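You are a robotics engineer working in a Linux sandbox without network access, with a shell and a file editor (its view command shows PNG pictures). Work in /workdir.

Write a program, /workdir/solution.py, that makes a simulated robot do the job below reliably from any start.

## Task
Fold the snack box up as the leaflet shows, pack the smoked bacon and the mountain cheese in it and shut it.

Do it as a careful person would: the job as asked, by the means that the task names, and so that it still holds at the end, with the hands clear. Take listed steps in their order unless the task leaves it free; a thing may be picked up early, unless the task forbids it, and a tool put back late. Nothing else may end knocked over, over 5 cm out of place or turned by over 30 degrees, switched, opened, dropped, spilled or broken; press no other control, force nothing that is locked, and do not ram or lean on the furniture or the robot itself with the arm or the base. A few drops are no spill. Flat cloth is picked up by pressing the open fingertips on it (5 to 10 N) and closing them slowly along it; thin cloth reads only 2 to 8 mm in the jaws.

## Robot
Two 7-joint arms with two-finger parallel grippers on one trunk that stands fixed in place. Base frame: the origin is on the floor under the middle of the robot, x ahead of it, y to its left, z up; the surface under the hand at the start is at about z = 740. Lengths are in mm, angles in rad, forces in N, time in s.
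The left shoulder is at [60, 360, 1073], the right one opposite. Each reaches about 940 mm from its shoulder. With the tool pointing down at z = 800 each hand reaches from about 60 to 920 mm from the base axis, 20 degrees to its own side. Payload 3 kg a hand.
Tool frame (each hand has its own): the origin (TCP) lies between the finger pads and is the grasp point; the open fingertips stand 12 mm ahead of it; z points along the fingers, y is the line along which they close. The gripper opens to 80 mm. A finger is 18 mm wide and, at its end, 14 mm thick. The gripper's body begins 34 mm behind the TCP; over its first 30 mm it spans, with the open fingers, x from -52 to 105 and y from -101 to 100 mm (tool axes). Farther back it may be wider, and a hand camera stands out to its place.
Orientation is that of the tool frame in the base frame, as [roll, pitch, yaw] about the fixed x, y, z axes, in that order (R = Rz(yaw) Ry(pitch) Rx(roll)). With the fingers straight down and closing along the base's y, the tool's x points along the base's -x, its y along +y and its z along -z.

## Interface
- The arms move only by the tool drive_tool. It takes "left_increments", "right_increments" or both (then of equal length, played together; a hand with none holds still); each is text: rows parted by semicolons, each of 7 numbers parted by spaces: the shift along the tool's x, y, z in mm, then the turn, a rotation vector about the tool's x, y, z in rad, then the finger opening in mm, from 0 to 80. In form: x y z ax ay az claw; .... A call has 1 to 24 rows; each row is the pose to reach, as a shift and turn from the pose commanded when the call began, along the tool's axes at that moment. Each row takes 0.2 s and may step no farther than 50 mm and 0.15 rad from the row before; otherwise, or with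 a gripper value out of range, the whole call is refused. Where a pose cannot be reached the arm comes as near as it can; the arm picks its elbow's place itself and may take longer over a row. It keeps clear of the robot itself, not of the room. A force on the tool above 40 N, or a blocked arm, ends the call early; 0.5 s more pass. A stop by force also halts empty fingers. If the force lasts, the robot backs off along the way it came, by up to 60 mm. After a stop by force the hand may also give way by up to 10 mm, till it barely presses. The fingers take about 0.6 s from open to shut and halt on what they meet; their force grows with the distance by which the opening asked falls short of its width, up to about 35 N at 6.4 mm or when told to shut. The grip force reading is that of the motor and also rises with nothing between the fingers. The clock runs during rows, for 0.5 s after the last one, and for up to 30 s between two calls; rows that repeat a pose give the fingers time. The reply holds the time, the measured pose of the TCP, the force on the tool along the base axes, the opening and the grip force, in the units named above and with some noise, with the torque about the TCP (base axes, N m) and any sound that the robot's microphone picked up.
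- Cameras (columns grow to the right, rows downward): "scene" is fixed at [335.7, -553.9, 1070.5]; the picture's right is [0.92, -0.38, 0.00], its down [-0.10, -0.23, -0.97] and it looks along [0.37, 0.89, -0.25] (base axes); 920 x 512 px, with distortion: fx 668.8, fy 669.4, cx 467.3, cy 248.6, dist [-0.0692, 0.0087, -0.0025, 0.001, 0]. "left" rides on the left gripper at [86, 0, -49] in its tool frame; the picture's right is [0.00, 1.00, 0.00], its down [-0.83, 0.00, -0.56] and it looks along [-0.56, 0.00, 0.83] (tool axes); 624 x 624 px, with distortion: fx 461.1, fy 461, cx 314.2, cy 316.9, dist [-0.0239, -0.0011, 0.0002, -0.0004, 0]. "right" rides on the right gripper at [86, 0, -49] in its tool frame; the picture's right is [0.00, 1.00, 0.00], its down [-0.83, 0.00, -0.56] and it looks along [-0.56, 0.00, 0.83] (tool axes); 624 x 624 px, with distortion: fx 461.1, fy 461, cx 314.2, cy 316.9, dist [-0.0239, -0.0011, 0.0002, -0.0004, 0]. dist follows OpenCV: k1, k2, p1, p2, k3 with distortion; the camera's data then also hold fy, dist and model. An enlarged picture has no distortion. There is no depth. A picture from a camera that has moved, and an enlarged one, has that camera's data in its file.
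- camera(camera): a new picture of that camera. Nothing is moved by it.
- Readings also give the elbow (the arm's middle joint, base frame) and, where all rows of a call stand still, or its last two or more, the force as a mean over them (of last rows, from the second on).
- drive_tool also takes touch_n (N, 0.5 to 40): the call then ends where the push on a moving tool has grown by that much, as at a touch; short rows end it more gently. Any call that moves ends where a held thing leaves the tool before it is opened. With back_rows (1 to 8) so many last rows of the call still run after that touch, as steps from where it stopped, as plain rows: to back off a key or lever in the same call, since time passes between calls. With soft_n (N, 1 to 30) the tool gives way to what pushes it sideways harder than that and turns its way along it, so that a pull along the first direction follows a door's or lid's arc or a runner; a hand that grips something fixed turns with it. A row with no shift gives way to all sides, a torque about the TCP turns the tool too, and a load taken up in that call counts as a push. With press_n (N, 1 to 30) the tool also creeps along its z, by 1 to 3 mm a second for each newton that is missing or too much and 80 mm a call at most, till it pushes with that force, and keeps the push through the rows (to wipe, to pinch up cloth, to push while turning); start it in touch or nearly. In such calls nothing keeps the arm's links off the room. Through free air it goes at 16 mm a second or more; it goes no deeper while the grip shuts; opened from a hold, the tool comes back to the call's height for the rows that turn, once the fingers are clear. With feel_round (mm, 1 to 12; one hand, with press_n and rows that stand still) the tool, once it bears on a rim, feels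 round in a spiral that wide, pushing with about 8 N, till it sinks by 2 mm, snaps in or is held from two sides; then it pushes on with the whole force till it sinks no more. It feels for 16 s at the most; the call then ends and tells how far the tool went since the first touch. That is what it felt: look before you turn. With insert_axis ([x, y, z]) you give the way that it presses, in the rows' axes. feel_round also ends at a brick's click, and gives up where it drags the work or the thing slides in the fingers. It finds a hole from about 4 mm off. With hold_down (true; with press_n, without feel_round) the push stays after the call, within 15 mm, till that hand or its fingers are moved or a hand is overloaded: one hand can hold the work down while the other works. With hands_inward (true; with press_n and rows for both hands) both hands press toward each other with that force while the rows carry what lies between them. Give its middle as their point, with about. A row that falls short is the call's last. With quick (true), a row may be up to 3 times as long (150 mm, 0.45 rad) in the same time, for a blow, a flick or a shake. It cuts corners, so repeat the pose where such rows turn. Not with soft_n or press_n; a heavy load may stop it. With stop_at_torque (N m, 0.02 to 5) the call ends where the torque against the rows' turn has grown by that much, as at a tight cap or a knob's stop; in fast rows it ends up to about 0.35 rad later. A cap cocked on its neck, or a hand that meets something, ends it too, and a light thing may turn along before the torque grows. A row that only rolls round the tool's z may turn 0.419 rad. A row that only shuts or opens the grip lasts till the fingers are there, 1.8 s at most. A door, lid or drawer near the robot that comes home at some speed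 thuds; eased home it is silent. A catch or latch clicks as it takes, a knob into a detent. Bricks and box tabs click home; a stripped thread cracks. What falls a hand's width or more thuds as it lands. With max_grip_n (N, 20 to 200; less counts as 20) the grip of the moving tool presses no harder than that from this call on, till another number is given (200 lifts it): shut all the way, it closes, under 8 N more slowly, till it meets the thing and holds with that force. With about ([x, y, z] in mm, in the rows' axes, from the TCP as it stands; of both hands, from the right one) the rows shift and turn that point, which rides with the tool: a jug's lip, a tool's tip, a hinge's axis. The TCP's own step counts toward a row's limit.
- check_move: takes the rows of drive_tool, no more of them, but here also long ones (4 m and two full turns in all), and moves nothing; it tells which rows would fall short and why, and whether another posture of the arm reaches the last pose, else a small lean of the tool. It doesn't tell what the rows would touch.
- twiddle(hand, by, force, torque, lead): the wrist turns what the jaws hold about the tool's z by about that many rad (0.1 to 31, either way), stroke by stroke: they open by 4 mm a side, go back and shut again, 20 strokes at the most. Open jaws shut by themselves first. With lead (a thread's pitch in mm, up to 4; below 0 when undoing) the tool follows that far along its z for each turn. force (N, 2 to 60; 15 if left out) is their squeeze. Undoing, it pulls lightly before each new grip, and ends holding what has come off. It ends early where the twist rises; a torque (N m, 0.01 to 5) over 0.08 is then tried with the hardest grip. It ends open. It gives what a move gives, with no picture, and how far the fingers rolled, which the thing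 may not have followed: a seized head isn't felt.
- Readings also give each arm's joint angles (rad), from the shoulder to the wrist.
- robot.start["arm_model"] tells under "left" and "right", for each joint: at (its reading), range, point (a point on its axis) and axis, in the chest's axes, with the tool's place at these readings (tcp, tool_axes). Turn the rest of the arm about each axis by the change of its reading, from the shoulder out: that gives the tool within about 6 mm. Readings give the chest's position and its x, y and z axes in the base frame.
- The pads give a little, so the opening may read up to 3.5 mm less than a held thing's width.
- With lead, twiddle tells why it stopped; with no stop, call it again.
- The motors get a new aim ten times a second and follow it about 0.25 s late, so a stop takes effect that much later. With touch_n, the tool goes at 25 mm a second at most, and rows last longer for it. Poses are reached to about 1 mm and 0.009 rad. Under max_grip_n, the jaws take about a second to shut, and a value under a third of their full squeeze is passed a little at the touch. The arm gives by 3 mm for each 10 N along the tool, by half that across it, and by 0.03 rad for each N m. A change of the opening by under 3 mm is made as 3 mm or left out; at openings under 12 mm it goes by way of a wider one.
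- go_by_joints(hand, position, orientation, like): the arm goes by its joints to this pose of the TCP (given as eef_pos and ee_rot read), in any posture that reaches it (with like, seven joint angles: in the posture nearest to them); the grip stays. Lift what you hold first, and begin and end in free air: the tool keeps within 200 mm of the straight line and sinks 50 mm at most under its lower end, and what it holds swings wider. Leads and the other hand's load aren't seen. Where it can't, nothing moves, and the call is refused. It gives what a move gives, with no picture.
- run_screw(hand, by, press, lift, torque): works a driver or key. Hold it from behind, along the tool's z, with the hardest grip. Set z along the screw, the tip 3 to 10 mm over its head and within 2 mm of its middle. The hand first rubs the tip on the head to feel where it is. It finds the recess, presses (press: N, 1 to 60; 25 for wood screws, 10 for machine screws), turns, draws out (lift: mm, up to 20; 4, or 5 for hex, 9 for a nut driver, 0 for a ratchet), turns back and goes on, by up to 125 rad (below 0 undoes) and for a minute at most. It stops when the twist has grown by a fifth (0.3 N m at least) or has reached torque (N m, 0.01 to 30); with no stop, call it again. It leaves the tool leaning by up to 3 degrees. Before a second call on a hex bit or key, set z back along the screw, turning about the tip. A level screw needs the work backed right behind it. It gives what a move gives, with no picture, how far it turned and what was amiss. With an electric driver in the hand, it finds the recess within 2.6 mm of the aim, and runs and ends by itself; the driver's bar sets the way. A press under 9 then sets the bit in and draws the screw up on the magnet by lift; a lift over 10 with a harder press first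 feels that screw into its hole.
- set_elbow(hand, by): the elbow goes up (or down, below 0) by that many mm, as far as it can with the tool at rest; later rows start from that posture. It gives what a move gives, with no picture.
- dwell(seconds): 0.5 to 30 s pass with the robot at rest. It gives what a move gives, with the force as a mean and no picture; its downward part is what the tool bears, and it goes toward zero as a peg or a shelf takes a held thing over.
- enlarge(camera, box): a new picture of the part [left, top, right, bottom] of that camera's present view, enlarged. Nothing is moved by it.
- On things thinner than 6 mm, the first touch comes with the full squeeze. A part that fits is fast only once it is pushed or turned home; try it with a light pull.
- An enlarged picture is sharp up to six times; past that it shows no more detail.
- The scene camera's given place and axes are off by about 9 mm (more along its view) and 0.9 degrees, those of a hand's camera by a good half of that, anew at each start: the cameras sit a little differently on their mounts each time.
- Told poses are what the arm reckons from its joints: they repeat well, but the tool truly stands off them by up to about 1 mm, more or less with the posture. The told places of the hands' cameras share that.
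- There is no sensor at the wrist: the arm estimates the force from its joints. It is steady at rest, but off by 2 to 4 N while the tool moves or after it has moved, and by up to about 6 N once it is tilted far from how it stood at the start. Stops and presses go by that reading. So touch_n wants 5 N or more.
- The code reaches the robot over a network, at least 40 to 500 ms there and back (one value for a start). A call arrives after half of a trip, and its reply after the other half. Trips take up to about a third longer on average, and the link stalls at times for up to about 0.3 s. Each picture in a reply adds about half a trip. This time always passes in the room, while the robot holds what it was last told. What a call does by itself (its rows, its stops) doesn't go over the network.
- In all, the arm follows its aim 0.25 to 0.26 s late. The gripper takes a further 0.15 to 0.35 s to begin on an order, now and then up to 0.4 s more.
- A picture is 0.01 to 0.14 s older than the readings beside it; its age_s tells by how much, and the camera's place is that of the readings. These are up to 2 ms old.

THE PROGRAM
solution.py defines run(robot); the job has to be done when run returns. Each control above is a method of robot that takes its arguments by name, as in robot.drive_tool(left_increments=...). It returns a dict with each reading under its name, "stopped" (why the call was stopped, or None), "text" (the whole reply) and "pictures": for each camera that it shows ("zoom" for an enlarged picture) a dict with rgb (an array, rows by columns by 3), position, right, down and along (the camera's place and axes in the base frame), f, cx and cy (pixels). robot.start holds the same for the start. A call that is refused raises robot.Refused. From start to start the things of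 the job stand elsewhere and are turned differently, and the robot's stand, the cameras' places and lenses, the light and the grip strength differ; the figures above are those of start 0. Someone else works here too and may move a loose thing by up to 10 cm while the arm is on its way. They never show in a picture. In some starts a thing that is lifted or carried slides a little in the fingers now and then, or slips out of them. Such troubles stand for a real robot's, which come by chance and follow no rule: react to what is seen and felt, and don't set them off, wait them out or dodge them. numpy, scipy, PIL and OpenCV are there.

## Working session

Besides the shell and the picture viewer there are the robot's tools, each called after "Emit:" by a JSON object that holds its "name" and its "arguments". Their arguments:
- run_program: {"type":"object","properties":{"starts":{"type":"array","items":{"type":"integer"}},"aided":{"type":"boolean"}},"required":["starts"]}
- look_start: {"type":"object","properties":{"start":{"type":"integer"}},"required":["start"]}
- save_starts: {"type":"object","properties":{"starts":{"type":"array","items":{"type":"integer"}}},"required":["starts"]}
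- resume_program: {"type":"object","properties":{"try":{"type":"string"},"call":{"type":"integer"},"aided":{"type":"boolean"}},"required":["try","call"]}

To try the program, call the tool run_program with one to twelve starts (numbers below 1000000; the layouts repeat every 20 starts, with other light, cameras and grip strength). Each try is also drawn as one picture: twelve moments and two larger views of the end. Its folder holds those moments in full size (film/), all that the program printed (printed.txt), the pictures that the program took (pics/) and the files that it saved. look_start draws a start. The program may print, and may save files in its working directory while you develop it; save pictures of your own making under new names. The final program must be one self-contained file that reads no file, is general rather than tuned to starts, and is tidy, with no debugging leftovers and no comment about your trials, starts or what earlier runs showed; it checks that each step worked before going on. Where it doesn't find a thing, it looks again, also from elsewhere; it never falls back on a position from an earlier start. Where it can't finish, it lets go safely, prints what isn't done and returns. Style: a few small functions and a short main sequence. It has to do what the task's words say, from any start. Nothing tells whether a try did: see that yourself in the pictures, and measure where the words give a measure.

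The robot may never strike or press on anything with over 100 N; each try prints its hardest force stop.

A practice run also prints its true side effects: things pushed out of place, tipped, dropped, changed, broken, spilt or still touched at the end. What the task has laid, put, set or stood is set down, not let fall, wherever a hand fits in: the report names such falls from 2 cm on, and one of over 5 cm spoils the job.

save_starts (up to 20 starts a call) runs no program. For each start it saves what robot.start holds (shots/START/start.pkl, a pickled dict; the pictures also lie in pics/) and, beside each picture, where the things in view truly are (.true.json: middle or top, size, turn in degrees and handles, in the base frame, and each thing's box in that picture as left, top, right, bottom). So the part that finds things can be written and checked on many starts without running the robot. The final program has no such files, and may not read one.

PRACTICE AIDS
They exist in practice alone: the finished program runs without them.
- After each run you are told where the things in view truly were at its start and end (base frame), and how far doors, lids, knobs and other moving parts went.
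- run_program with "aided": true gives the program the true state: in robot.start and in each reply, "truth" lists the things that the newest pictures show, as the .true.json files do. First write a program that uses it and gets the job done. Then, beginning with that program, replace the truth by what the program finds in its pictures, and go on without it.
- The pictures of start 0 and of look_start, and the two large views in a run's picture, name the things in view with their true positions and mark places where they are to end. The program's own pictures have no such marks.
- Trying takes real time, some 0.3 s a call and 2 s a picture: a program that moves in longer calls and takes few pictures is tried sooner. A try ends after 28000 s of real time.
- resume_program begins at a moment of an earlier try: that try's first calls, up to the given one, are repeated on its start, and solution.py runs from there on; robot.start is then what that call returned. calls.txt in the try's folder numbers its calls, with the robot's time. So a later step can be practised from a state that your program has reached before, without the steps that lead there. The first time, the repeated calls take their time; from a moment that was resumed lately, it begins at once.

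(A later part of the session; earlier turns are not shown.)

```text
   #44 bacon ERR [-0.5  4.   0. ]
830 c342 #49 find 0.73 bw=91 l=92(92)
The box is folded, packed and shut.
steps: fs c27, sub c27, ns c68, nbe c99, fbe c113, ffe c121, nfe c134, rfw c143, lfw c174, fw c202, sb c202, nw c234, f c254, rl c274, pb c298, pc c311, sl c323

start 23: the program ran to its end; ended at 954 s after 346 calls; force stops 0; side effects: none; picture: runs/075_start23/film.png
truly, at the start (base frame, mm): snack box middle [662.0, 243.0, 741.0], turned 53.0 degrees; smoked bacon middle [642.0, -59.0, 757.0], turned -4.0 degrees; snack box inside top [660.0, 244.0, 743.0], turned 53.0 degrees; mountain cheese middle [637.0, -151.0, 757.0], turned -4.0 degrees; picnic board middle [639.0, -105.0, 744.0], turned -4.0 degrees; snack box right lid wing middle [535.0, 472.0, 741.0], turned to 0.0 degrees (shut 90.0, open 0.0); snack box lid middle [474.0, 385.0, 741.0], turned to -0.0 degrees (shut 90.0, open 0.0); snack box right back ear middle [636.0, 407.0, 741.0], turned to 0.0 degrees (shut 90.0, open 0.0); snack box back wall middle [565.0, 316.0, 741.0], turned to 0.0 degrees (shut 90.0, open 0.0); snack box lid flap middle [385.0, 453.0, 741.0], turned to -0.0 degrees (shut 90.0, open 0.0); snack box left lid wing middle [407.0, 303.0, 741.0], turned to 0.0 degrees (shut 90.0, open 0.0); snack box right side middle [732.0, 335.0, 741.0], turned to -0.0 degrees (shut 90.0, open 0.0); snack box left back ear middle [496.0, 223.0, 741.0], turned to 0.0 degrees (shut 90.0, open 0.0); snack box left front ear middle [689.0, 76.0, 741.0], turned to 0.0 degrees (shut 90.0, open 0.0); snack box left side middle [592.0, 150.0, 741.0], turned to 0.0 degrees (shut 90.0, open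 0.0); snack box right front ear middle [829.0, 260.0, 741.0], turned to -0.0 degrees (shut 90.0, open 0.0)
truly, at the end (base frame, mm): snack box middle [562.0, 120.0, 741.0], turned 0.0 degrees; snack box inside top [562.0, 121.0, 743.0], turned 0.0 degrees; snack box wall top middle [563.0, 26.0, 790.0], turned to 89.2 degrees (shut 90.0, open 0.0); picnic board middle [639.0, -105.0, 744.0], turned -4.0 degrees; snack box front wall middle [563.0, 23.0, 766.0], turned to 89.4 degrees (shut 90.0, open 0.0); snack box inner wall middle [563.0, 30.0, 766.0], turned to 89.9 degrees (shut 90.0, open 0.0); snack box lid flap middle [563.0, 34.0, 764.0], turned to 87.9 degrees (shut 90.0, open 0.0); snack box lid middle [562.0, 125.0, 787.0], turned to 92.3 degrees (shut 90.0, open 0.0); snack box right lid wing middle [650.0, 123.0, 768.0], turned to 89.2 degrees (shut 90.0, open 0.0); snack box right side middle [654.0, 120.0, 766.0], turned to 89.4 degrees (shut 90.0, open 0.0); snack box left lid wing middle [475.0, 122.0, 768.0], turned to 90.0 degrees (shut 90.0, open 0.0); snack box left side middle [471.0, 119.0, 766.0], turned to 89.4 degrees (shut 90.0, open 0.0); snack box back wall middle [562.0, 216.0, 766.0], turned to 89.4 degrees (shut 90.0, open 0.0); snack box left back ear middle [497.0, 213.0, 766.0], turned to 89.5 degrees (shut 90.0, open 0.0)
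truly, parts that move: snack box right lid wing turns from 90 (shut) to 0 (open) degrees: 0 at the start, 0 to 152.2 on the way, 89.2 at the end; snack box lid turns from 90 (shut) to 0 (open) degrees: -0 at the start, -1 to 92.3 on the way, 92.3 at the end; snack box right back ear turns from 90 (shut) to 0 (open) degrees: 0 at the start, -13.9 to 144.1 on the way, 89.5 at the end; snack box back wall turns from 90 (shut) to 0 (open) degrees: 0 at the start, -0.1 to 90.5 on the way, 89.4 at the end; snack box lid flap turns from 90 (shut) to 0 (open) degrees: -0 at the start, -0 to 119.4 on the way, 87.9 at the end; snack box left lid wing turns from 90 (shut) to 0 (open) degrees: 0 at the start, -0.1 to 153.1 on the way, 90 at the end; snack box right side turns from 90 (shut) to 0 (open) degrees: -0 at the start, -0 to 141.2 on the way, 89.4 at the end; snack box left back ear turns from 90 (shut) to 0 (open) degrees: 0 at the start, -26.4 to 144.3 on the way, 89.5 at the end
 51 c27 edge 462 blank [661.7 242.5  52.7] board [ 639. -105.  177.]
 87 c38 #12 find 0.66 moved [10.9  8.2  7.9]
473 c174 #29 find 0.65 fw=29(45) wt=47(28)
  c194 lock_front/press_tabs heard: click, click
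805 c298 #42 find 0.66 bw=26 l=0(-1)
936 c342 #49 find 0.68 bw=90 l=92(92)
The box is folded, packed and shut.
steps: fs c27, sub c27, ns c68, nbe c99, fbe c113, ffe c121, nfe c134, rfw c143, lfw c174, fw c202, sb c202, nw c234, f c254, rl c274, pb c298, pc c311, sl c323

start 25: the program ran to its end; ended at 854 s after 341 calls; force stops 0; side effects: none; picture: runs/075_start25/film.png
truly, at the start (base frame, mm): snack box middle [683.0, 46.0, 741.0], turned 5.0 degrees; smoked bacon middle [694.0, -275.0, 757.0], turned -86.0 degrees; snack box inside top [683.0, 47.0, 743.0], turned 5.0 degrees; mountain cheese middle [602.0, -282.0, 757.0], turned -86.0 degrees; snack box left back ear middle [559.0, 156.0, 741.0], turned to 0.0 degrees (shut 90.0, open 0.0); snack box left lid wing middle [559.0, 276.0, 741.0], turned to 0.0 degrees (shut 90.0, open 0.0); snack box back wall middle [674.0, 166.0, 741.0], turned to -0.0 degrees (shut 90.0, open 0.0); snack box lid middle [665.0, 281.0, 741.0], turned to 0.0 degrees (shut 90.0, open 0.0); picnic board middle [648.0, -279.0, 744.0], turned -86.0 degrees; snack box left side middle [568.0, 37.0, 741.0], turned to 0.0 degrees (shut 90.0, open 0.0); snack box lid flap middle [656.0, 392.0, 741.0], turned to 0.0 degrees (shut 90.0, open 0.0); snack box right lid wing middle [770.0, 293.0, 741.0], turned to 0.0 degrees (shut 90.0, open 0.0); snack box right back ear middle [789.0, 175.0, 741.0], turned to 0.0 degrees (shut 90.0, open 0.0); snack box left front ear middle [578.0, -85.0, 741.0], turned to -0.0 degrees (shut 90.0, open 0.0); snack box inner wall middle [697.0, -129.0, 741.0], turned to 0.0 degrees (shut 90.0, open 0.0); snack box wall top middle [695.0, -102.0, 741.0], turned to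 -0.0 degrees (shut 90.0, open 0.0)
truly, at the end (base frame, mm): snack box middle [562.0, -72.0, 741.0], turned 0.0 degrees; snack box inside top [562.0, -70.0, 743.0], turned 0.0 degrees; snack box wall top middle [562.0, -165.0, 790.0], turned to 90.0 degrees (shut 90.0, open 0.0); snack box front wall middle [562.0, -169.0, 766.0], turned to 89.4 degrees (shut 90.0, open 0.0); picnic board middle [648.0, -279.0, 744.0], turned -86.0 degrees; snack box inner wall middle [562.0, -162.0, 766.0], turned to 89.1 degrees (shut 90.0, open 0.0); snack box lid flap middle [562.0, -158.0, 768.0], turned to 88.9 degrees (shut 90.0, open 0.0); snack box left front ear middle [500.0, -166.0, 766.0], turned to 89.6 degrees (shut 90.0, open 0.0); snack box lid middle [562.0, -67.0, 788.0], turned to 91.2 degrees (shut 90.0, open 0.0); snack box left lid wing middle [475.0, -70.0, 770.0], turned to 91.0 degrees (shut 90.0, open 0.0); snack box right lid wing middle [649.0, -69.0, 770.0], turned to 89.5 degrees (shut 90.0, open 0.0); snack box left side middle [470.0, -72.0, 766.0], turned to 89.2 degrees (shut 90.0, open 0.0); snack box right side middle [654.0, -71.0, 766.0], turned to 89.2 degrees (shut 90.0, open 0.0); snack box back wall middle [561.0, 25.0, 766.0], turned to 89.5 degrees (shut 90.0, open 0.0); snack box left back ear middle [496.0, 21.0, 766.0], turned to 89.5 degrees (shut 90.0, open 0.0)
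truly, parts that move: snack box left back ear turns from 90 (shut) to 0 (open) degrees: 0 at the start, -26.9 to 142.1 on the way, 89.5 at the end; snack box left lid wing turns from 90 (shut) to 0 (open) degrees: 0 at the start, 0 to 155 on the way, 91 at the end; snack box back wall turns from 90 (shut) to 0 (open) degrees: -0 at the start, -0.1 to 90.5 on the way, 89.5 at the end; snack box lid turns from 90 (shut) to 0 (open) degrees: 0 at the start, 0 to 91.2 on the way, 91.2 at the end; snack box left side turns from 90 (shut) to 0 (open) degrees: 0 at the start, -0.1 to 146.9 on the way, 89.2 at the end; snack box lid flap turns from 90 (shut) to 0 (open) degrees: 0 at the start, 0 to 119 on the way, 88.9 at the end; snack box right lid wing turns from 90 (shut) to 0 (open) degrees: 0 at the start, 0 to 152.8 on the way, 89.5 at the end; snack box right back ear turns from 90 (shut) to 0 (open) degrees: 0 at the start, -15.8 to 145.1 on the way, 89.5 at the end
 45 c27 edge 461 blank [683.1  45.6   4.6] board [ 648. -277.   93.]
252 c102 #19 l 0.50
404 c163 #27 find 0.70 fw=40(41) wt=37(34)
  c174 lock_front/close_front stopped in row 4 (right hand): the held thing left the tool
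  c189 lock_front/press_tabs heard: click, click
716 c293 #40 find 0.68 bw=24 l=3(7)
837 c337 #47 find 0.75 bw=91 l=91(91)
The box is folded, packed and shut.
steps: fs c27, sub c27, ns c57, nbe c88, fbe c102, ffe c110, nfe c123, rfw c132, lfw c163, fw c197, sb c197, nw c229, f c249, rl c269, pb c293, pc c306, sl c318

start 26: the program ran to its end; ended at 839 s after 336 calls; force stops 0; side effects: none; picture: runs/075_start26/film.png
truly, at the start (base frame, mm): snack box middle [680.0, 127.0, 741.0], turned 0.0 degrees; smoked bacon middle [702.0, -226.0, 757.0], turned -87.0 degrees; snack box inside top [680.0, 129.0, 743.0], turned 0.0 degrees; mountain cheese middle [610.0, -231.0, 757.0], turned -87.0 degrees; picnic board middle [656.0, -228.0, 744.0], turned -87.0 degrees; snack box left back ear middle [564.0, 247.0, 741.0], turned to 0.0 degrees (shut 90.0, open 0.0); snack box back wall middle [680.0, 248.0, 741.0], turned to -0.0 degrees (shut 90.0, open 0.0); snack box left lid wing middle [573.0, 366.0, 741.0], turned to 0.0 degrees (shut 90.0, open 0.0); snack box lid middle [679.0, 364.0, 741.0], turned to 0.0 degrees (shut 90.0, open 0.0); snack box inner wall middle [682.0, -48.0, 741.0], turned to 0.0 degrees (shut 90.0, open 0.0); snack box right lid wing middle [785.0, 367.0, 741.0], turned to 0.0 degrees (shut 90.0, open 0.0); snack box left side middle [565.0, 127.0, 741.0], turned to 0.0 degrees (shut 90.0, open 0.0); snack box right back ear middle [795.0, 248.0, 741.0], turned to 0.0 degrees (shut 90.0, open 0.0); snack box lid flap middle [678.0, 475.0, 741.0], turned to 0.0 degrees (shut 90.0, open 0.0); snack box wall top middle [681.0, -21.0, 741.0], turned to -0.0 degrees (shut 90.0, open 0.0); snack box front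 wall middle [681.0, 7.0, 741.0], turned to -0.0 degrees (shut 90.0, open 0.0)
truly, at the end (base frame, mm): snack box middle [563.0, -27.0, 741.0], turned 0.0 degrees; snack box inside top [563.0, -25.0, 743.0], turned 0.0 degrees; snack box wall top middle [562.0, -121.0, 790.0], turned to 89.7 degrees (shut 90.0, open 0.0); snack box front wall middle [562.0, -124.0, 766.0], turned to 89.4 degrees (shut 90.0, open 0.0); snack box inner wall middle [562.0, -117.0, 766.0], turned to 89.5 degrees (shut 90.0, open 0.0); snack box lid flap middle [562.0, -112.0, 766.0], turned to 86.1 degrees (shut 90.0, open 0.0); picnic board middle [656.0, -228.0, 744.0], turned -87.0 degrees; snack box lid middle [563.0, -20.0, 788.0], turned to 93.6 degrees (shut 90.0, open 0.0); snack box left lid wing middle [477.0, -23.0, 769.0], turned to 92.7 degrees (shut 90.0, open 0.0); snack box left side middle [471.0, -27.0, 766.0], turned to 89.4 degrees (shut 90.0, open 0.0); snack box right side middle [654.0, -27.0, 766.0], turned to 89.4 degrees (shut 90.0, open 0.0); snack box right lid wing middle [650.0, -23.0, 769.0], turned to 88.9 degrees (shut 90.0, open 0.0); snack box back wall middle [563.0, 71.0, 766.0], turned to 87.5 degrees (shut 90.0, open 0.0); snack box left back ear middle [498.0, 67.0, 766.0], turned to 89.5 degrees (shut 90.0, open 0.0)
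truly, parts that move: snack box left back ear turns from 90 (shut) to 0 (open) degrees: 0 at the start, -28 to 143.4 on the way, 89.5 at the end; snack box back wall turns from 90 (shut) to 0 (open) degrees: -0 at the start, -0.1 to 90.5 on the way, 87.5 at the end; snack box left lid wing turns from 90 (shut) to 0 (open) degrees: 0 at the start, 0 to 158.5 on the way, 92.7 at the end; snack box lid turns from 90 (shut) to 0 (open) degrees: 0 at the start, -1 to 93.6 on the way, 93.6 at the end; snack box inner wall turns from 90 (shut) to 0 (open) degrees: 0 at the start, 0 to 107 on the way, 89.5 at the end; snack box right lid wing turns from 90 (shut) to 0 (open) degrees: 0 at the start, 0 to 151.7 on the way, 88.9 at the end; snack box left side turns from 90 (shut) to 0 (open) degrees: 0 at the start, -0.1 to 147.2 on the way, 89.4 at the end; snack box right back ear turns from 90 (shut) to 0 (open) degrees: 0 at the start, -16.2 to 143.9 on the way, 89.5 at the end
 43 c27 edge 461 blank [680.1 127.6   0.3] board [ 655. -228.   93.]
  c60 pin/straighten right hand: row 1
400 c164 #27 find 0.73 fw=40(44) wt=35(29)
  c184 lock_front/press_tabs heard: click, click
701 c288 #40 find 0.72 bw=23 l=3(-1)
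   #41 bacon ERR [ 4.  -0.5  1. ]
824 c332 #47 find 0.75 bw=89 l=93(94)
The box is folded, packed and shut.
steps: fs c27, sub c27, ns c57, nbe c89, fbe c103, ffe c111, nfe c124, rfw c133, lfw c164, fw c192, sb c192, nw c224, f c244, rl c264, pb c288, pc c301, sl c313

start 29: the program ran to its end; ended at 820 s after 337 calls; force stops 0; side effects: none; picture: runs/075_start29/film.png
truly, at the start (base frame, mm): snack box middle [728.0, 54.0, 741.0], turned 5.0 degrees; smoked bacon middle [674.0, -275.0, 757.0], turned 95.0 degrees; snack box inside top [728.0, 56.0, 743.0], turned 5.0 degrees; mountain cheese middle [765.0, -267.0, 757.0], turned 95.0 degrees; snack box left back ear middle [602.0, 164.0, 741.0], turned to 0.0 degrees (shut 90.0, open 0.0); snack box left lid wing middle [601.0, 283.0, 741.0], turned to 0.0 degrees (shut 90.0, open 0.0); snack box left side middle [613.0, 44.0, 741.0], turned to 0.0 degrees (shut 90.0, open 0.0); snack box back wall middle [717.0, 175.0, 741.0], turned to -0.0 degrees (shut 90.0, open 0.0); picnic board middle [719.0, -271.0, 744.0], turned 95.0 degrees; snack box lid middle [707.0, 290.0, 741.0], turned to 0.0 degrees (shut 90.0, open 0.0); snack box lid flap middle [697.0, 400.0, 741.0], turned to 0.0 degrees (shut 90.0, open 0.0); snack box left front ear middle [624.0, -78.0, 741.0], turned to -0.0 degrees (shut 90.0, open 0.0); snack box right back ear middle [832.0, 184.0, 741.0], turned to 0.0 degrees (shut 90.0, open 0.0); snack box right lid wing middle [812.0, 302.0, 741.0], turned to 0.0 degrees (shut 90.0, open 0.0); snack box inner wall middle [744.0, -120.0, 741.0], turned to 0.0 degrees (shut 90.0, open 0.0)
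truly, at the end (base frame, mm): snack box middle [565.0, -62.0, 741.0], turned -1.0 degrees; snack box inside top [565.0, -60.0, 743.0], turned -1.0 degrees; snack box wall top middle [564.0, -156.0, 790.0], turned to 89.7 degrees (shut 90.0, open 0.0); snack box front wall middle [564.0, -159.0, 766.0], turned to 89.4 degrees (shut 90.0, open 0.0); snack box inner wall middle [564.0, -152.0, 766.0], turned to 89.4 degrees (shut 90.0, open 0.0); snack box lid flap middle [564.0, -148.0, 764.0], turned to 88.9 degrees (shut 90.0, open 0.0); snack box left front ear middle [501.0, -155.0, 766.0], turned to 89.6 degrees (shut 90.0, open 0.0); picnic board middle [719.0, -271.0, 744.0], turned 95.0 degrees; snack box lid middle [565.0, -57.0, 787.0], turned to 91.3 degrees (shut 90.0, open 0.0); snack box left lid wing middle [478.0, -59.0, 768.0], turned to 91.9 degrees (shut 90.0, open 0.0); snack box right lid wing middle [652.0, -61.0, 768.0], turned to 88.8 degrees (shut 90.0, open 0.0); snack box left side middle [473.0, -61.0, 766.0], turned to 89.3 degrees (shut 90.0, open 0.0); snack box right side middle [656.0, -63.0, 766.0], turned to 89.3 degrees (shut 90.0, open 0.0); snack box back wall middle [565.0, 34.0, 766.0], turned to 90.3 degrees (shut 90.0, open 0.0); snack box left back ear middle [501.0, 32.0, 766.0], turned to 89.8 degrees (shut 90.0, open 0.0)
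truly, parts that move: snack box left back ear turns from 90 (shut) to 0 (open) degrees: 0 at the start, -27.3 to 145.1 on the way, 89.8 at the end; snack box left lid wing turns from 90 (shut) to 0 (open) degrees: 0 at the start, -0.1 to 156.7 on the way, 91.9 at the end; snack box left side turns from 90 (shut) to 0 (open) degrees: 0 at the start, 0 to 146.8 on the way, 89.3 at the end; snack box back wall turns from 90 (shut) to 0 (open) degrees: -0 at the start, -0 to 90.5 on the way, 90.3 at the end; snack box lid turns from 90 (shut) to 0 (open) degrees: 0 at the start, 0 to 91.3 on the way, 91.3 at the end; snack box lid flap turns from 90 (shut) to 0 (open) degrees: 0 at the start, 0 to 119.9 on the way, 88.9 at the end; snack box left front ear turns from 90 (shut) to 0 (open) degrees: -0 at the start, -28.1 to 148.6 on the way, 89.6 at the end; snack box right back ear turns from 90 (shut) to 0 (open) degrees: 0 at the start, -10.7 to 143.5 on the way, 89.8 at the end
 42 c27 edge 460 blank [727.8  54.4   5.1] board [ 714. -271.   96.]
  c61 pin/straighten right hand: row 1
322 c134 #25 r 0.46
395 c165 #27 find 0.70 fw=38(42) wt=36(30)
  c176 lock_front/close_front stopped in row 4 (right hand): the held thing left the tool
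  c185 lock_front/press_tabs heard: click, click
686 c289 #40 find 0.69 bw=25 l=4(6)
804 c333 #47 find 0.74 bw=91 l=91(91)
The box is folded, packed and shut.
steps: fs c27, sub c27, ns c58, nbe c90, fbe c104, ffe c112, nfe c125, rfw c134, lfw c165, fw c193, sb c193, nw c225, f c245, rl c265, pb c289, pc c302, sl c314

start 21: the program ran to its end; ended at 944 s after 394 calls; force stops 0; side effects: none; picture: runs/075_start21/film.png
truly, at the start (base frame, mm): snack box middle [527.0, 232.0, 741.0], turned 21.0 degrees; smoked bacon middle [569.0, -127.0, 757.0], turned -37.0 degrees; snack box inside top [527.0, 233.0, 743.0], turned 21.0 degrees; mountain cheese middle [513.0, -200.0, 757.0], turned -37.0 degrees; picnic board middle [541.0, -163.0, 744.0], turned -37.0 degrees; snack box back wall middle [484.0, 344.0, 741.0], turned to -0.0 degrees (shut 90.0, open 0.0); snack box left back ear middle [377.0, 303.0, 741.0], turned to 0.0 degrees (shut 90.0, open 0.0); snack box left side middle [419.0, 190.0, 741.0], turned to 0.0 degrees (shut 90.0, open 0.0); snack box right back ear middle [592.0, 385.0, 741.0], turned to 0.0 degrees (shut 90.0, open 0.0); snack box right side middle [635.0, 273.0, 741.0], turned to 0.0 degrees (shut 90.0, open 0.0); snack box lid middle [443.0, 452.0, 741.0], turned to -0.0 degrees (shut 90.0, open 0.0); snack box left lid wing middle [343.0, 417.0, 741.0], turned to 0.0 degrees (shut 90.0, open 0.0); snack box front wall middle [571.0, 119.0, 741.0], turned to -0.0 degrees (shut 90.0, open 0.0); snack box left front ear middle [463.0, 76.0, 741.0], turned to -0.0 degrees (shut 90.0, open 0.0); snack box wall top middle [580.0, 93.0, 741.0], turned to -0.0 degrees (shut 90.0, open 0.0); snack box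 right lid wing middle [541.0, 493.0, 741.0], turned to 0.0 degrees (shut 90.0, open 0.0)
truly, at the end (base frame, mm): snack box middle [529.0, 81.0, 741.0], turned -2.0 degrees; snack box wall top middle [526.0, -13.0, 790.0], turned to 89.1 degrees (shut 90.0, open 0.0); picnic board middle [541.0, -163.0, 744.0], turned -37.0 degrees; snack box front wall middle [525.0, -16.0, 766.0], turned to 89.4 degrees (shut 90.0, open 0.0); snack box lid flap middle [526.0, -5.0, 769.0], turned to 88.6 degrees (shut 90.0, open 0.0); snack box inner wall middle [526.0, -9.0, 766.0], turned to 90.1 degrees (shut 90.0, open 0.0); snack box lid middle [529.0, 87.0, 789.0], turned to 91.3 degrees (shut 90.0, open 0.0); snack box left lid wing middle [443.0, 87.0, 770.0], turned to 92.2 degrees (shut 90.0, open 0.0); snack box right lid wing middle [616.0, 80.0, 770.0], turned to 90.6 degrees (shut 90.0, open 0.0); snack box left side middle [437.0, 84.0, 766.0], turned to 89.2 degrees (shut 90.0, open 0.0); snack box right side middle [621.0, 77.0, 766.0], turned to 89.2 degrees (shut 90.0, open 0.0); snack box back wall middle [533.0, 178.0, 766.0], turned to 88.8 degrees (shut 90.0, open 0.0); snack box left back ear middle [468.0, 177.0, 766.0], turned to 89.5 degrees (shut 90.0, open 0.0); red t-shirt middle [880.0, 614.0, 768.0], its own corners (two of the hem, then the upper outer ends) [[875.0, 554.0, 776.0], [855.0, 607.0, 741.0], [891.0, 667.0, 741.0], [917.0, 513.0, 755.0]], the middle of its top edge [940.0, 613.0, 743.0], 20% lying open; leaflet middle [878.0, 253.0, 873.0], turned -73.0 degrees
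truly, parts that move: snack box back wall turns from 90 (shut) to 0 (open) degrees: -0 at the start, -0.1 to 90.5 on the way, 88.8 at the end; snack box left back ear turns from 90 (shut) to 0 (open) degrees: 0 at the start, -24.2 to 145.8 on the way, 89.5 at the end; snack box left side turns from 90 (shut) to 0 (open) degrees: 0 at the start, 0 to 146 on the way, 89.2 at the end; snack box right back ear turns from 90 (shut) to 0 (open) degrees: 0 at the start, -14.8 to 143.4 on the way, 89.5 at the end; snack box right side turns from 90 (shut) to 0 (open) degrees: 0 at the start, 0 to 141.6 on the way, 89.2 at the end; snack box lid turns from 90 (shut) to 0 (open) degrees: -0 at the start, -0 to 91.3 on the way, 91.3 at the end; snack box left lid wing turns from 90 (shut) to 0 (open) degrees: 0 at the start, 0 to 157.3 on the way, 92.2 at the end; snack box front wall turns from 90 (shut) to 0 (open) degrees: -0 at the start, -0 to 93.1 on the way, 89.4 at the end
 42 c27 edge 362 blank [527.  231.4  20.8] board [ 541. -163.  141.]
 70 c37 #12 find 0.67 moved [7.2 2.5 5. ]
  c97 pin/straighten right hand: row 1
358 c153 #29 r 0.50
430 c184 #31 find 0.60 fw=39(43) wt=36(29)
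  c204 lock_front/press_tabs heard: click, click
568 c244 #36 l 0.79 fwg=-4(0)
684 c292 #42 l 0.78 moved [ 9.3 -3.4 -2.3]
809 c345 #50 find 0.72 bw=25 l=4(6)
   #51 bacon ERR [ 3.5  3.  -1. ]
925 c389 #57 find 0.79 bw=90 l=91(91)
  c391 park/straighten left hand: row 1
The box is folded, packed and shut.
steps: fs c27, sub c27, ns c67, sub c67, nbe c109, fbe c123, ffe c131, nfe c144, rfw c153, lfw c184, fw c212, sb c212, nw c259, sb c259, f c301, rl c321, pb c345, pc c358, sl c370
```

```bash
cd /workdir && ls && cat src/mk.sh && wc -l src/*.py
```

```text
ang.py
calls.py
dev
ed.py
ev.py
ev2.py
ev3.py
ev4.py
ev4s.py
ev5.py
ev5s.py
fo.py
fr.py
fr2.py
geo.py
lay.py
lifts.py
looks.py
mont.py
pics
q.sh
queue.txt
runs
shots
show.py
solution.py
src
src_062
start0
stat_.py
tab.py
view
vis.py
worst.py
#!/bin/bash
# mk.sh [dbg [run call]]
cd /workdir/src; cat a_base.py b_model.py b_pic.py b_trk.py b_eyes.py b_job.py c_steps.py > ../solution.py
if [ "$1" = dbg ]; then cat z_dbg.py >> ../solution.py; fi
if [ -n "$2" ]; then echo "RESUME=('$2',$3)" >> ../solution.py; fi
python -m pyflakes ../solution.py 2>/dev/null; python -c "import ast;ast.parse(open('../solution.py').read())"
  263 src/a_base.py
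   67 src/b_aided.py
  124 src/b_eyes.py
   51 src/b_job.py
   17 src/b_log.py
   64 src/b_model.py
   92 src/b_pic.py
  180 src/b_trk.py
  525 src/c_steps.py
   22 src/chk.py
   42 src/fake.py
   25 src/off.py
   11 src/t_chk.py
   13 src/t_lid.py
   18 src/t_lock.py
  122 src/z_dbg.py
 1636 total
```

```bash
cd /workdir && cat src/c_steps.py
```

```text
# ---------------------------------------------------------------- folding

def retry(job, what, act, done, *hinges):
    """Act until done() holds.  After a snag the hands stand back, and the box is looked at afresh."""
    for tries in range(7):
        try:
            if tries and done():
                return
            if tries < 6:
                act()
        except Snag as snag:
            print('%s: %s' % (what, snag))
            job.stand_back()
            job.find_box(*hinges)
    raise GiveUp(what)


def roomy(job, x):
    """x, or if that leaves the left arm no room at the near side, a place well in from the table's edge."""
    return x if x > 478 else max(490, job.arms.edge + 172)


def square_up(job, x, slack=10):
    """Drag the blank with both hands to x, square to the table and clear of the board."""
    arms = job.arms
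    goal = flat_pose(x, max(job.board_side + 258, 130), 0)
    too_far = np.clip(np.linalg.norm(at(arms.frame, (0, -135, 0)) - SHOULDER['right']) - 780, 0, 72)
    grips = {'left': ((0, 190, 3), facing(180, 15, 70)), 'right': ((-too_far, -135, 3), facing(180, 20, 280))}

    def on_card(hand, z, frame):
        spot, R = grips[hand]
        return inv(arms.frame) @ tips_at(at(frame, spot) + UP * z, R)

    def act():
        job.release()
        arms.go(**{h: arms.hover(h, on_card(h, 0, arms.frame), 0, 150) for h in HANDS})
        job.look('left')
        arms.go(**{h: arms.hop(h, on_card(h, 6, arms.frame), 0) for h in HANDS})
        arms.go(**{h: [on_card(h, -7, arms.frame)] for h in HANDS}, step=2)
        n = int(np.linalg.norm(at(goal, BLANK) - at(arms.frame, BLANK), axis=1).max() / 8) + 1
        frames = [between(arms.frame, goal, 1.06 * k / n) for k in range(1, n + 1)]
        arms.go(**{h: [on_card(h, -7, frame) for frame in frames] for h in HANDS})
        arms.frame = goal
        arms.go(**{h: arms.rise(h, 25)[:1] for h in HANDS}, step=8)
        job.park('right')
        job.find_box()

    if not job.is_at(goal, 0, slack):
        retry(job, 'squaring up the blank', act, lambda: job.is_at(goal, 0, slack))


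def lift_panel(job, name, R, hinge, out, depth, top, wait):
    """Lift a panel by its edge with one left fingertip and bend it over to the angle top.

    R(angle) is the hand's orientation.  A flat panel is first raised a little by friction,
    which leaves a gap under its edge for a second stroke.
    """
    arms, hinge, out = job.arms, vec(*hinge, 0), vec(*out, 0)

    def place(r, z, a=0):
        return corner_at(hinge + out * r + UP * z, R(a), -out)

    def under(a, lap, floor, squeeze=3):
        if a > 90:
            return place((depth - 10) * cos(a) - 1.5 * sin(a), 1.5 + (depth - 12.5) * sin(a) + 1.5 * cos(a), a)
        lap = np.interp(a, (30, 80), (lap, 11))
        ramp = min(R(a)[:, 2] @ out / R(a)[2, 2], cos(a) / sin(a + 0.1))
        r = depth * cos(a) + 1.5 * sin(a) - np.interp(a, (25, 60), (squeeze, 3)) - lap * ramp
        return place(r, max(depth * sin(a) - lap, floor), a)

    def stroke(start, end, *how):
        return [under(a, *how) for a in np.arange(start, end, 190 / depth)]

    above = shifted(place(depth + 6, 0), -160 * R(0)[:, 2])
    arms.go(left=arms.hover('left', above, 0))
    job.look('left')
    if job.angle[name] < 15:
        squeeze, z = arms.catch_edge('left', lambda squeeze, z: place(depth - squeeze, z), -out, 13)
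        arms.go(left=stroke(4, 29, max(0.5, -z), z, squeeze))
        arms.go(left=[place(depth + 4, 15), place(depth + 4, 2), place(depth - squeeze + 1, z + 1.5)], step=4)
        arms.go(left=stroke(4, min(top, 91), 5, z + 1.5, squeeze - 1))
    else:
        arms.go(left=arms.hop('left', place(depth + 7, 6), 0, 70))
        arms.go(left=stroke(14, min(top, 91), 7, 5, 5), step=5)
    if top > 90:
        arms.go(left=[under(a, 0, 0) for a in (*range(96, top, 6), top, top)])
        arms.wait(wait)
    arms.go(left=[under(a, 12, 0) for a in range(top, max(top // 2 - 10, 15), -10)])
    job.expect(name, top)
    arms.go(left=arms.rise('left', 65) + [above, None], step=20)
    if top > 90:
        job.look('left', name)


def fold_sides(job):
    """A leaning hand can pin close to the lifting one but does not fit between two upright walls,
    so the near side is begun with one hold and finished with another."""
    far_x = job.arms.edge + 112
    near_x = roomy(job, far_x)

    def bend(name, pin, force, su, v, top):
        job.pin('right', pin, 80, force)
        lift_panel(job, name, lambda a: LEFT_BACK, (91.5 * su, v), (su, 0), 47.5, top, 6)

    def far():
        square_up(job, far_x)
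        bend('far side', tips_at((-55, -22, 3), RIGHT_BACK, 80), 14, 1, 22, 154)

    def near():
        square_up(job, near_x, 12)
        if job.angle['near side'] < 30:
            job.angle['near side'] = 0
            bend('near side', tips_at((-16, -25, 3), RIGHT_BACK, 80), 21, -1, 22, 55)
        bend('near side', tips_at((-10, -56, 3), facing(180, 10, 0), 80), 18, -1, 66, 156)

    retry(job, 'the far side', far, lambda: job.angle['far side'] > 76, 'far side')
    retry(job, 'the near side', near, lambda: job.angle['near side'] > 76, 'near side')
    return near_x


def turn_ear(job, hand, name, R, su, sv, top=145):
    """Sweep an ear inward about its hinge.  The push starts low and far out, or the side would
    lean in and jam the ear on the card below."""
    arms, tips = job.arms, fingertips(R)

    def behind(a, off=0):
        lean = 32 / np.tan(np.radians(job.angle[PANELS[name][0]])) * np.interp(a, (0, 90), (0.4, 1))
        hinge = vec(su * (91.5 + lean), sv * 93.1, np.interp(a, (40, 90), (13, 27)))
        p = hinge + np.interp(a, (0, 60, 140), (55, 44, 38)) * vec(-su * sin(a), sv * cos(a), 0)
        return against(tips_at(p, R), tips, p, vec(su * cos(a), sv * sin(a), 0), -1.5 - off)

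    arms.go(**{hand: arms.hover(hand, behind(0, 28), 0, 120)})
    job.look(hand, name)
    start = int(min(job.angle[name], 0))
    arms.go(**{hand: arms.hop(hand, behind(start, 20), 0)})
    arms.go(**{hand: [behind(a) for a in (*range(start, top, 10), top, top)]}, step=8)
    arms.wait(4)
    arms.go(**{hand: [behind(a) for a in range(top, top - 80, -15)] + [None]})
    job.expect(name, top)
    arms.go(**{hand: arms.rise(hand, 120)}, step=20)
    job.look(hand, name)


def fold_ears(job, x):
    def act(name, su, sv):
        square_up(job, x, 35)
        if sv > 0:
            job.pin('right', FRONT_PIN, 80)
            turn_ear(job, 'left', name, rolled(8), su, sv)
        else:
            job.pin('left', BACK_PIN, 80)
            turn_ear(job, 'right', name, rolled(-12), su, sv)

    for name, su, sv in (('near back ear', -1, 1), ('far back ear', 1, 1),
                         ('far front ear', 1, -1), ('near front ear', -1, -1)):
        retry(job, 'the ' + name, lambda: act(name, su, sv), lambda: job.angle[name] > 72, name)


def curl(slope):
    """The inner wall's hinge when that wall has this slope, the directions along the wall and
    into its outer face, and how the right hand leans for it."""
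    wall, top, _ = (np.interp(slope, CURL.sum(1), angles) for angles in CURL.cumsum(1).T)
    hinge = vec(0, -96.5 - 48.1 * cos(wall) - 6.9 * cos(top), 1.5 + 48.1 * sin(wall) + 6.9 * sin(top))
    R = rolled(-np.interp(slope, (85, 140, 160, 200, 245), (0, 32, 32, 25, 0)))
    return hinge, vec(0, -cos(slope), sin(slope)), vec(0, sin(slope), cos(slope)), R


def behind_front(slope, lap, opening=0, depth=4, floor=3):
    """The leading finger behind the inner wall, lap short of its edge."""
    hinge, along, inward, R = curl(slope)
    p = hinge + 46.5 * along + ((0, depth, -lap) if slope < 90 else (depth - 1.5) * inward - lap * along)
    return corner_at((0, p[1], max(p[2], floor)), R, (0, 1), opening)


def astride(slope, r, slack):
    """One finger r along the inner wall, the other just outside the front wall."""
    hinge, along, inward, R = curl(slope)
    inner, across = hinge + r * along + inward * np.interp(slope, (154, 180), (-0.5, 1.5)), R[:, 1]
    opening = (inner[1] + 98 + slack) / across[1]
    return [(pose(inner - across * opening / 2 - R[:, 2] * 12, R), opening), None, None]


def raise_front(job, x):
    """Lift the chain of front wall, wall top and inner wall until it stays curled.  The base is
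    pinned while the creases first give, or it would tip and leave all the bending to the wall top."""
    arms, start = job.arms, behind_front(0, 1.5, depth=-6, floor=0)

    def prise():
        squeeze, z = arms.catch_edge('right', lambda squeeze, z: shifted(start, (0, 6 + squeeze, z)), (0, 1, 0), 11)
        arms.go(right=[behind_front(a, 2.5, 0, np.interp(a, (0, 75), (squeeze, 2.5)), z) for a in np.arange(3, 53, 3.5)])
        arms.go(right=[behind_front(a, 2.5, 0, 3) for a in range(45, 9, -7)], step=8)

    def stroke(lap, top, floor):
        lap += np.interp(job.angle['wall top'] - job.angle['front wall'], (10, 45, 80), (0, 20, 28))
        arms.go(right=[shifted(start, UP * (floor + 1)), None], step=10)
        arms.go(right=[behind_front(a, lap, floor=floor) for a in range(12, top + 1, 6)], step=8)
        arms.go(right=[behind_front(a, lap, floor=floor) for a in range(top - 15, top // 3, -15)], step=15)

    def act():
        square_up(job, x, 20)
        job.pin('left', BASE_PIN, 80, 17)
        arms.go(right=arms.hover('right', start, 0, 120))
        job.look('right')
        flat = job.angle['wall top'] < 15
        if flat:
            prise()
        stroke(7, 96, 3 if flat else 12)
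        job.pin('left', LEANING_PIN, 80, 17)
        arms.go(right=arms.hover('right', start, 0, 100))
        stroke(13, 150, 12)
        job.angle.update({'front wall': 40, 'wall top': 34, 'inner wall': 2})
        job.release()
        job.park('right')
        job.find_box('front wall', 'wall top')

    retry(job, 'raising the front wall', act, lambda: job.angle['front wall'] > 25, 'front wall', 'wall top')


def roll_front(job):
    """Stand the front wall up and roll the inner wall over between the fingers.  The wall is
    eased back before that, or it would hold the ears under the inner wall like a prop."""
    arms = job.arms
    arms.go(right=arms.hop('right', shifted(behind_front(105, 11, 52), (0, -50, 0)), 52, 100), step=25)
    arms.go(right=[behind_front(a, 11, 52) for a in np.linspace(105, 150, 8)], step=8)
    arms.go(right=astride(151, 34, 6) + astride(154, 32.5, 5) + astride(168, 32.5, 4), step=5, max_grip_n=20)
    for slope in (182, 196):
        arms.attempt(right=astride(slope, 32, 3), step=3)


def close_front(job):
    """Pinch the double wall shut.  Its tabs drag on the base, so that can take a few goes."""
    arms = job.arms
    for _ in range(5):
        for slope, r in ((210, 31), (225, 31), (240, 40), (250, 40)):
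            arms.attempt(right=astride(slope, r, 1), step=4)
        arms.attempt(right=[(on_front(23), 0), None, None] + rocking(23, 6))
        if 4 < arms.width('right') < 14 and arms.tip_height('right') < 20:
            return
    raise Snag('the double wall does not close')


def rocking(z, tilt):
    return [on_front(z, a) for a in (tilt, tilt, -tilt, -tilt, 0, 0)]


def press_tabs(job):
    """Press the tabs home with the palm, rocking so that the pads slip, until they click."""
    arms, z = job.arms, 14
    for tilt in (4, 4, 4, 4, 6, 6):
        arms.attempt(right=rocking(z, tilt), step=4)
        if 'click' in arms.heard:
            return
        z = max(2, z - np.clip((29 - arms.force('right')[2]) / 2, 0, 4))
    raise Snag('the tabs do not click home')


def lock_front(job):
    def act():
        job.pin('left', LEANING_PIN, 80, 17)
        job.arms.heard = ''
        roll_front(job)
        close_front(job)
        press_tabs(job)
        job.angle.update({'front wall': 89.5, 'wall top': 88, 'inner wall': 91.5, 'far side': 89.3, 'near side': 89.3,
                          'far front ear': 89.6, 'near front ear': 89.6})
        let_go_front(job)

    retry(job, 'locking the front wall', act, lambda: job.angle['inner wall'] > 85, 'front wall', 'wall top')


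def on_front(z, tilt=0):
    """The right hand astride the double wall; below z = 19 its palm bears on the wall's top."""
    return pose((0, -93.5, z), turn((0, 1, 0), tilt) @ rolled(0))


def pinch_front(job):
    """Take the locked front wall between the right fingers."""
    arms = job.arms
    job.release()
    job.park('left')
    arms.go(right=arms.hover('right', ABOVE_FRONT, 40))
    arms.straighten('right')
    job.look('right')
    arms.go(right=arms.hop('right', on_front(20), 40) + [(None, 0), None, None], max_grip_n=20)
    if not 4 < arms.width('right') < 14:
        raise Snag('the front wall is not between the fingers')


def let_go_front(job):
    """A pinch works the tabs upward, so the palm seats them as the hand leaves."""
    arms = job.arms
    arms.attempt(right=[on_front(16), (None, 30), None, None], step=6)
    arms.attempt(right=[(on_front(11), 30), None], step=3)
    push = max(arms.force('right')[2], 5)
    arms.attempt(right=[on_front(17.5 - np.clip(6.5 * 26 / push, 6.5, 14)), None], step=3)
    arms.attempt(right=[on_front(24), on_front(70)], step=12)
    job.release()
    job.park('left')
    arms.go(right=[ABOVE_FRONT, None])
    job.look('right')


def slide_box(job, x, slack=10):
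    """Bring the box to x and close to the board, where the right hand reaches the lid."""
    arms = job.arms
    goal = flat_pose(x, job.board_side + 132, 0)

    def act():
        pinch_front(job)
        arms.go(right=[inv(arms.frame) @ goal @ arms.now('right')], step=12)
        arms.frame = goal
        let_go_front(job)

    if not job.is_at(goal, 200, slack):
        retry(job, 'sliding the box', act, lambda: job.is_at(goal, 200, slack))


def crease_lid(job):
    """The wings are bent until they stay square.  The flap keeps its spring: it holds the lid shut."""
    far_x = job.arms.edge + 102
    near_x = roomy(job, far_x)

    def crease(name, x, least, u, force, *how):
        def act():
            slide_box(job, x)
            job.pin('right', tips_at((u, 203, 3), RIGHT_BACK, 72), 72, force)
            lift_panel(job, name, *how)

        retry(job, 'the ' + name, act, lambda: job.angle[name] > least, name)

    crease('far wing', far_x, 81, -10, 14, lambda a: LEFT_BACK, (87, 255), (1, 0), 39, 158, 5)
    crease('near wing', near_x, 81, 10, 21, lambda a: LEFT_BACK, (-87, 255), (-1, 0), 39, 158, 5)
    crease('flap', near_x, 45, 0, 16, lambda a: rolled(np.interp(a, (30, 90), (0, 22))), (35, 327.5), (0, 1), 40, 123, 0.5)
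    return near_x


# ---------------------------------------------------------------- lid and food

def on_lid(wall, slope, d):
    """The point d along the lid, with the back wall at one angle and the lid at that slope."""
    return vec(0, 96.5 + 48 * cos(wall) + d * cos(slope), 1.5 + 48 * sin(wall) + d * sin(slope))


def raise_lid(job):
    """Swing the lid up by its flap and keep it in line with the back wall, so that only the wall's
    crease is broken in.  Later that one then gives first, and the wings clear the ears."""
    arms = job.arms

    def by_flap(wall):
        slope = wall + np.interp(wall, (0, 15), (0, 6))
        flap = slope + np.interp(slope, (0, 70), (80, 45))
        edge = on_lid(wall, slope, np.interp(wall, (0, 50), (183, 188)))
        return pose(edge + 24 * vec(0, cos(flap), sin(flap)), rolled(90 - flap))

    def act():
        pinch_front(job)
        start = job.angle['back wall'] + 0.8 * job.angle['lid']
        arms.go(left=arms.hover('left', by_flap(start), 44, 30 + job.headroom()))
        job.look('left')
        arms.go(left=arms.hop('left', shifted(by_flap(start), (0, 4, 0)), 44))
        arms.go(left=[(by_flap(start), 0), None, None], step=8, max_grip_n=20)
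        if arms.width('left') < 1:
            raise Snag('the flap is not between the fingers')
        arms.go(left=[by_flap(a) for a in np.arange(start + 2, 77, 4)], step=20)
        arms.wait(5)
        arms.go(left=[by_flap(a) for a in range(70, 29, -5)])
        T = arms.now('left')
        clear = shifted(T, -60 * T[:3, 2])
        arms.go(left=[(None, 40), None, None, clear, shifted(clear, (0, 100, 0))], step=15)
        job.angle.update({'back wall': 24, 'lid': 3})
        let_go_front(job)
        job.park('right')
        job.find_box('back wall', 'lid')

    retry(job, 'raising the lid', act, lambda: job.angle['back wall'] + job.angle['lid'] > 19, 'back wall', 'lid')


def take(job, name):
    """Look at a pack once more from right above it, since it may have been moved, and grip it."""
    arms, food = job.arms, job.find_food(name)

    def grip():
        bearing = (yaw_of(food) - 115) % 180 + 115
        return tips_at((*food[:2, 3], max(food[2, 3] + 4, 7)), facing(bearing))

    for _ in range(3):
        arms.go(right=arms.hover('right', grip(), 72, 120))
        job.picture('right')
        was, food = food, job.see_food(name, food)
        if food is None:
            raise Snag('it is not where it was')
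        if np.linalg.norm(food[:2, 3] - was[:2, 3]) < 15:
            break
    arms.go(right=arms.hop('right', shifted(grip(), UP * 22), 72))
    arms.go(right=[grip()], step=5, touch_n=9)
    arms.go(right=[(None, 0), None, None], max_grip_n=20)
    if not 42 < arms.width('right') < 60:
        raise Snag('it is not between the fingers')


def pack(job, name, v):
    """Carry a pack of food into the box and set it down across it at v."""
    arms, seat = job.arms, tips_at((0, v, 7), rolled(0))

    def act():
        job.park('left')
        take(job, name)
        arms.go(right=arms.hop('right', shifted(seat, UP * 14), 0, 68), step=25)
        if arms.width('right') < 42:
            raise Snag('it slipped out')
        arms.attempt(right=[seat], step=3, touch_n=8)
        arms.go(right=[(None, arms.width('right') + 10), None, None] + arms.rise('right', 90), step=15)

    def packed():
        job.park('left')
        job.view('right', STEEP, (0, v - 30), 260)
        food = job.see_food(name, seat)
        return food is not None and np.abs(food[:2, 3] - (0, v)).max() < 14 and abs(sin(yaw_of(food))) < 0.2

    retry(job, 'packing the ' + name, act, packed)


def push_lid(wall, slope, d, lean, depth=0.5):
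    """The leading finger of the open left hand on the lid's outer face."""
    p, R = on_lid(wall, slope, d), rolled(lean)
    finger = vec(*[(0, y, 12) for y in (-54, -40)]) @ R.T
    return against(corner_at(p, R, (0, -1), 80), finger, p, vec(0, sin(slope), -cos(slope)), depth)


def swing_lid(slope):
    return push_lid(90, slope, np.interp(slope, (134, 160), (64, 90)), np.interp(slope, (134, 160, 180), (40, 25, 15)),
                    np.interp(slope, (134, 160, 170, 180), (0.5, -1, -1, 1)))


def push_flap(slope, out, lap):
    """The right fingers, almost upright, against the edge of the flap as it stands out from plumb."""
    edge = on_lid(90, slope, 183) - 40 * vec(0, sin(out), cos(out))
    return corner_at((0, edge[1] - 1.5 + 0.2 * lap, max(edge[2] - lap, 55)), facing(270, 12, 270), (0, 1), 60)


def stand_back_wall(job, stop):
    """Lift the lid by its edge, then push low on it: the back wall has to stand before the wings
    can pass the ears.  The right hand keeps the box from sliding."""
    arms = job.arms

    def finger(r, a, lean):
        return corner_at((0, 96.5 + r * cos(a), r * sin(a)), rolled(lean), (0, -1), 80)

    entry = finger(205, 18, 30)
    arms.go(right=arms.hop('right', shifted(stop, (0, -14, 0)), 80) + [None, shifted(stop, (0, -6, 0)), stop])
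    arms.go(left=[(shifted(entry, (0, 80, 60)), 80), None, shifted(entry, (0, 80, 0)), None, entry], step=20)
    arms.go(left=[finger(205, a, np.interp(a, (18, 30), (30, 40))) for a in np.arange(21, 93, 3.9)], step=15)
    arms.go(left=[push_lid(78, 94, 54, 40)], step=10)
    arms.go(left=[push_lid(min(92, 78 + 28 * s), 94 + 40 * s, 54 + 10 * s, 40) for s in np.linspace(0, 1, 11)], step=8)


def tuck_lid(job, stop):
    """Swing the lid down while the right hand folds the flap in behind the front wall."""
    arms = job.arms
    arms.go(left=[swing_lid(a) for a in range(134, 155, 2)], step=15)
    ready = shifted(push_flap(161, 60, 8), (0, -12, 0))
    arms.go(right=[shifted(stop, (0, -50, 0)), shifted(stop, (0, -80, 70)), pose((0, -250, 125), rolled(-30)),
                   (shifted(ready, (0, -70, 30)), 60), None])
    arms.go(left=[swing_lid(a) for a in (156, 158, 160, 161)], right=[ready, None], step=20)
    arms.go(right=[push_flap(161, a, np.interp(a, (0, 25), (0, 8))) for a in range(60, -7, -5)], step=8)
    slopes = range(162, 172)
    arms.go(left=[swing_lid(a) for a in slopes], right=[push_flap(a, np.interp(a, (168, 171), (-5, 0)), 0) for a in slopes])
    arms.go(right=[shifted(arms.now('right'), (0, -40, 10))], step=8)
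    arms.go(left=[swing_lid(a) for a in (172, 174, 176, 178, 180, 180)])
    arms.go(left=[shifted(arms.now('left'), (0, 20, 150))], right=[shifted(arms.now('right'), (0, -60, 80))], step=10)


def shut(job, x):
    stop = corner_at((0, -99, 43), facing(90, 58, 270), (0, 1), 80)

    def act():
        slide_box(job, x, 20)
        job.park('left')
        stand_back_wall(job, stop)
        tuck_lid(job, stop)
        job.angle.update({'back wall': 89, 'lid': 92, 'flap': 87, 'far back ear': 90, 'near back ear': 90})
        job.park('right')
        job.arms.wait(3)
        job.find_box('back wall', 'lid')

    def is_shut():
        """The last few degrees show only from the side."""
        if job.angle['back wall'] + job.angle['lid'] < 160:
            return False
        job.park('left')
        job.view('right', facing(270, 20, 270), (0, -50), 320)
        job.look('right', 'lid')
        return job.angle['back wall'] > 80 and job.angle['back wall'] + job.angle['lid'] > 177

    retry(job, 'shutting the lid', act, is_shut, 'back wall', 'lid')


def find_things(job):
    for _ in range(3):
        try:
            return job.survey()
        except Snag as snag:
            print('finding the things: %s' % snag)
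    raise GiveUp('finding the things')


def run(robot):
    job = Job(robot)
    try:
        find_things(job)
        x = fold_sides(job)
        fold_ears(job, x)
        raise_front(job, x)
        lock_front(job)
        x = crease_lid(job)
        raise_lid(job)
        pack(job, 'bacon', 46)
        pack(job, 'cheese', -29)
        shut(job, x)
        print('The box is folded, packed and shut.')
    except (GiveUp, Snag, robot.Refused) as what:
        job.stand_back()
        print('Not done: %s, and all that follows it.' % what)
```

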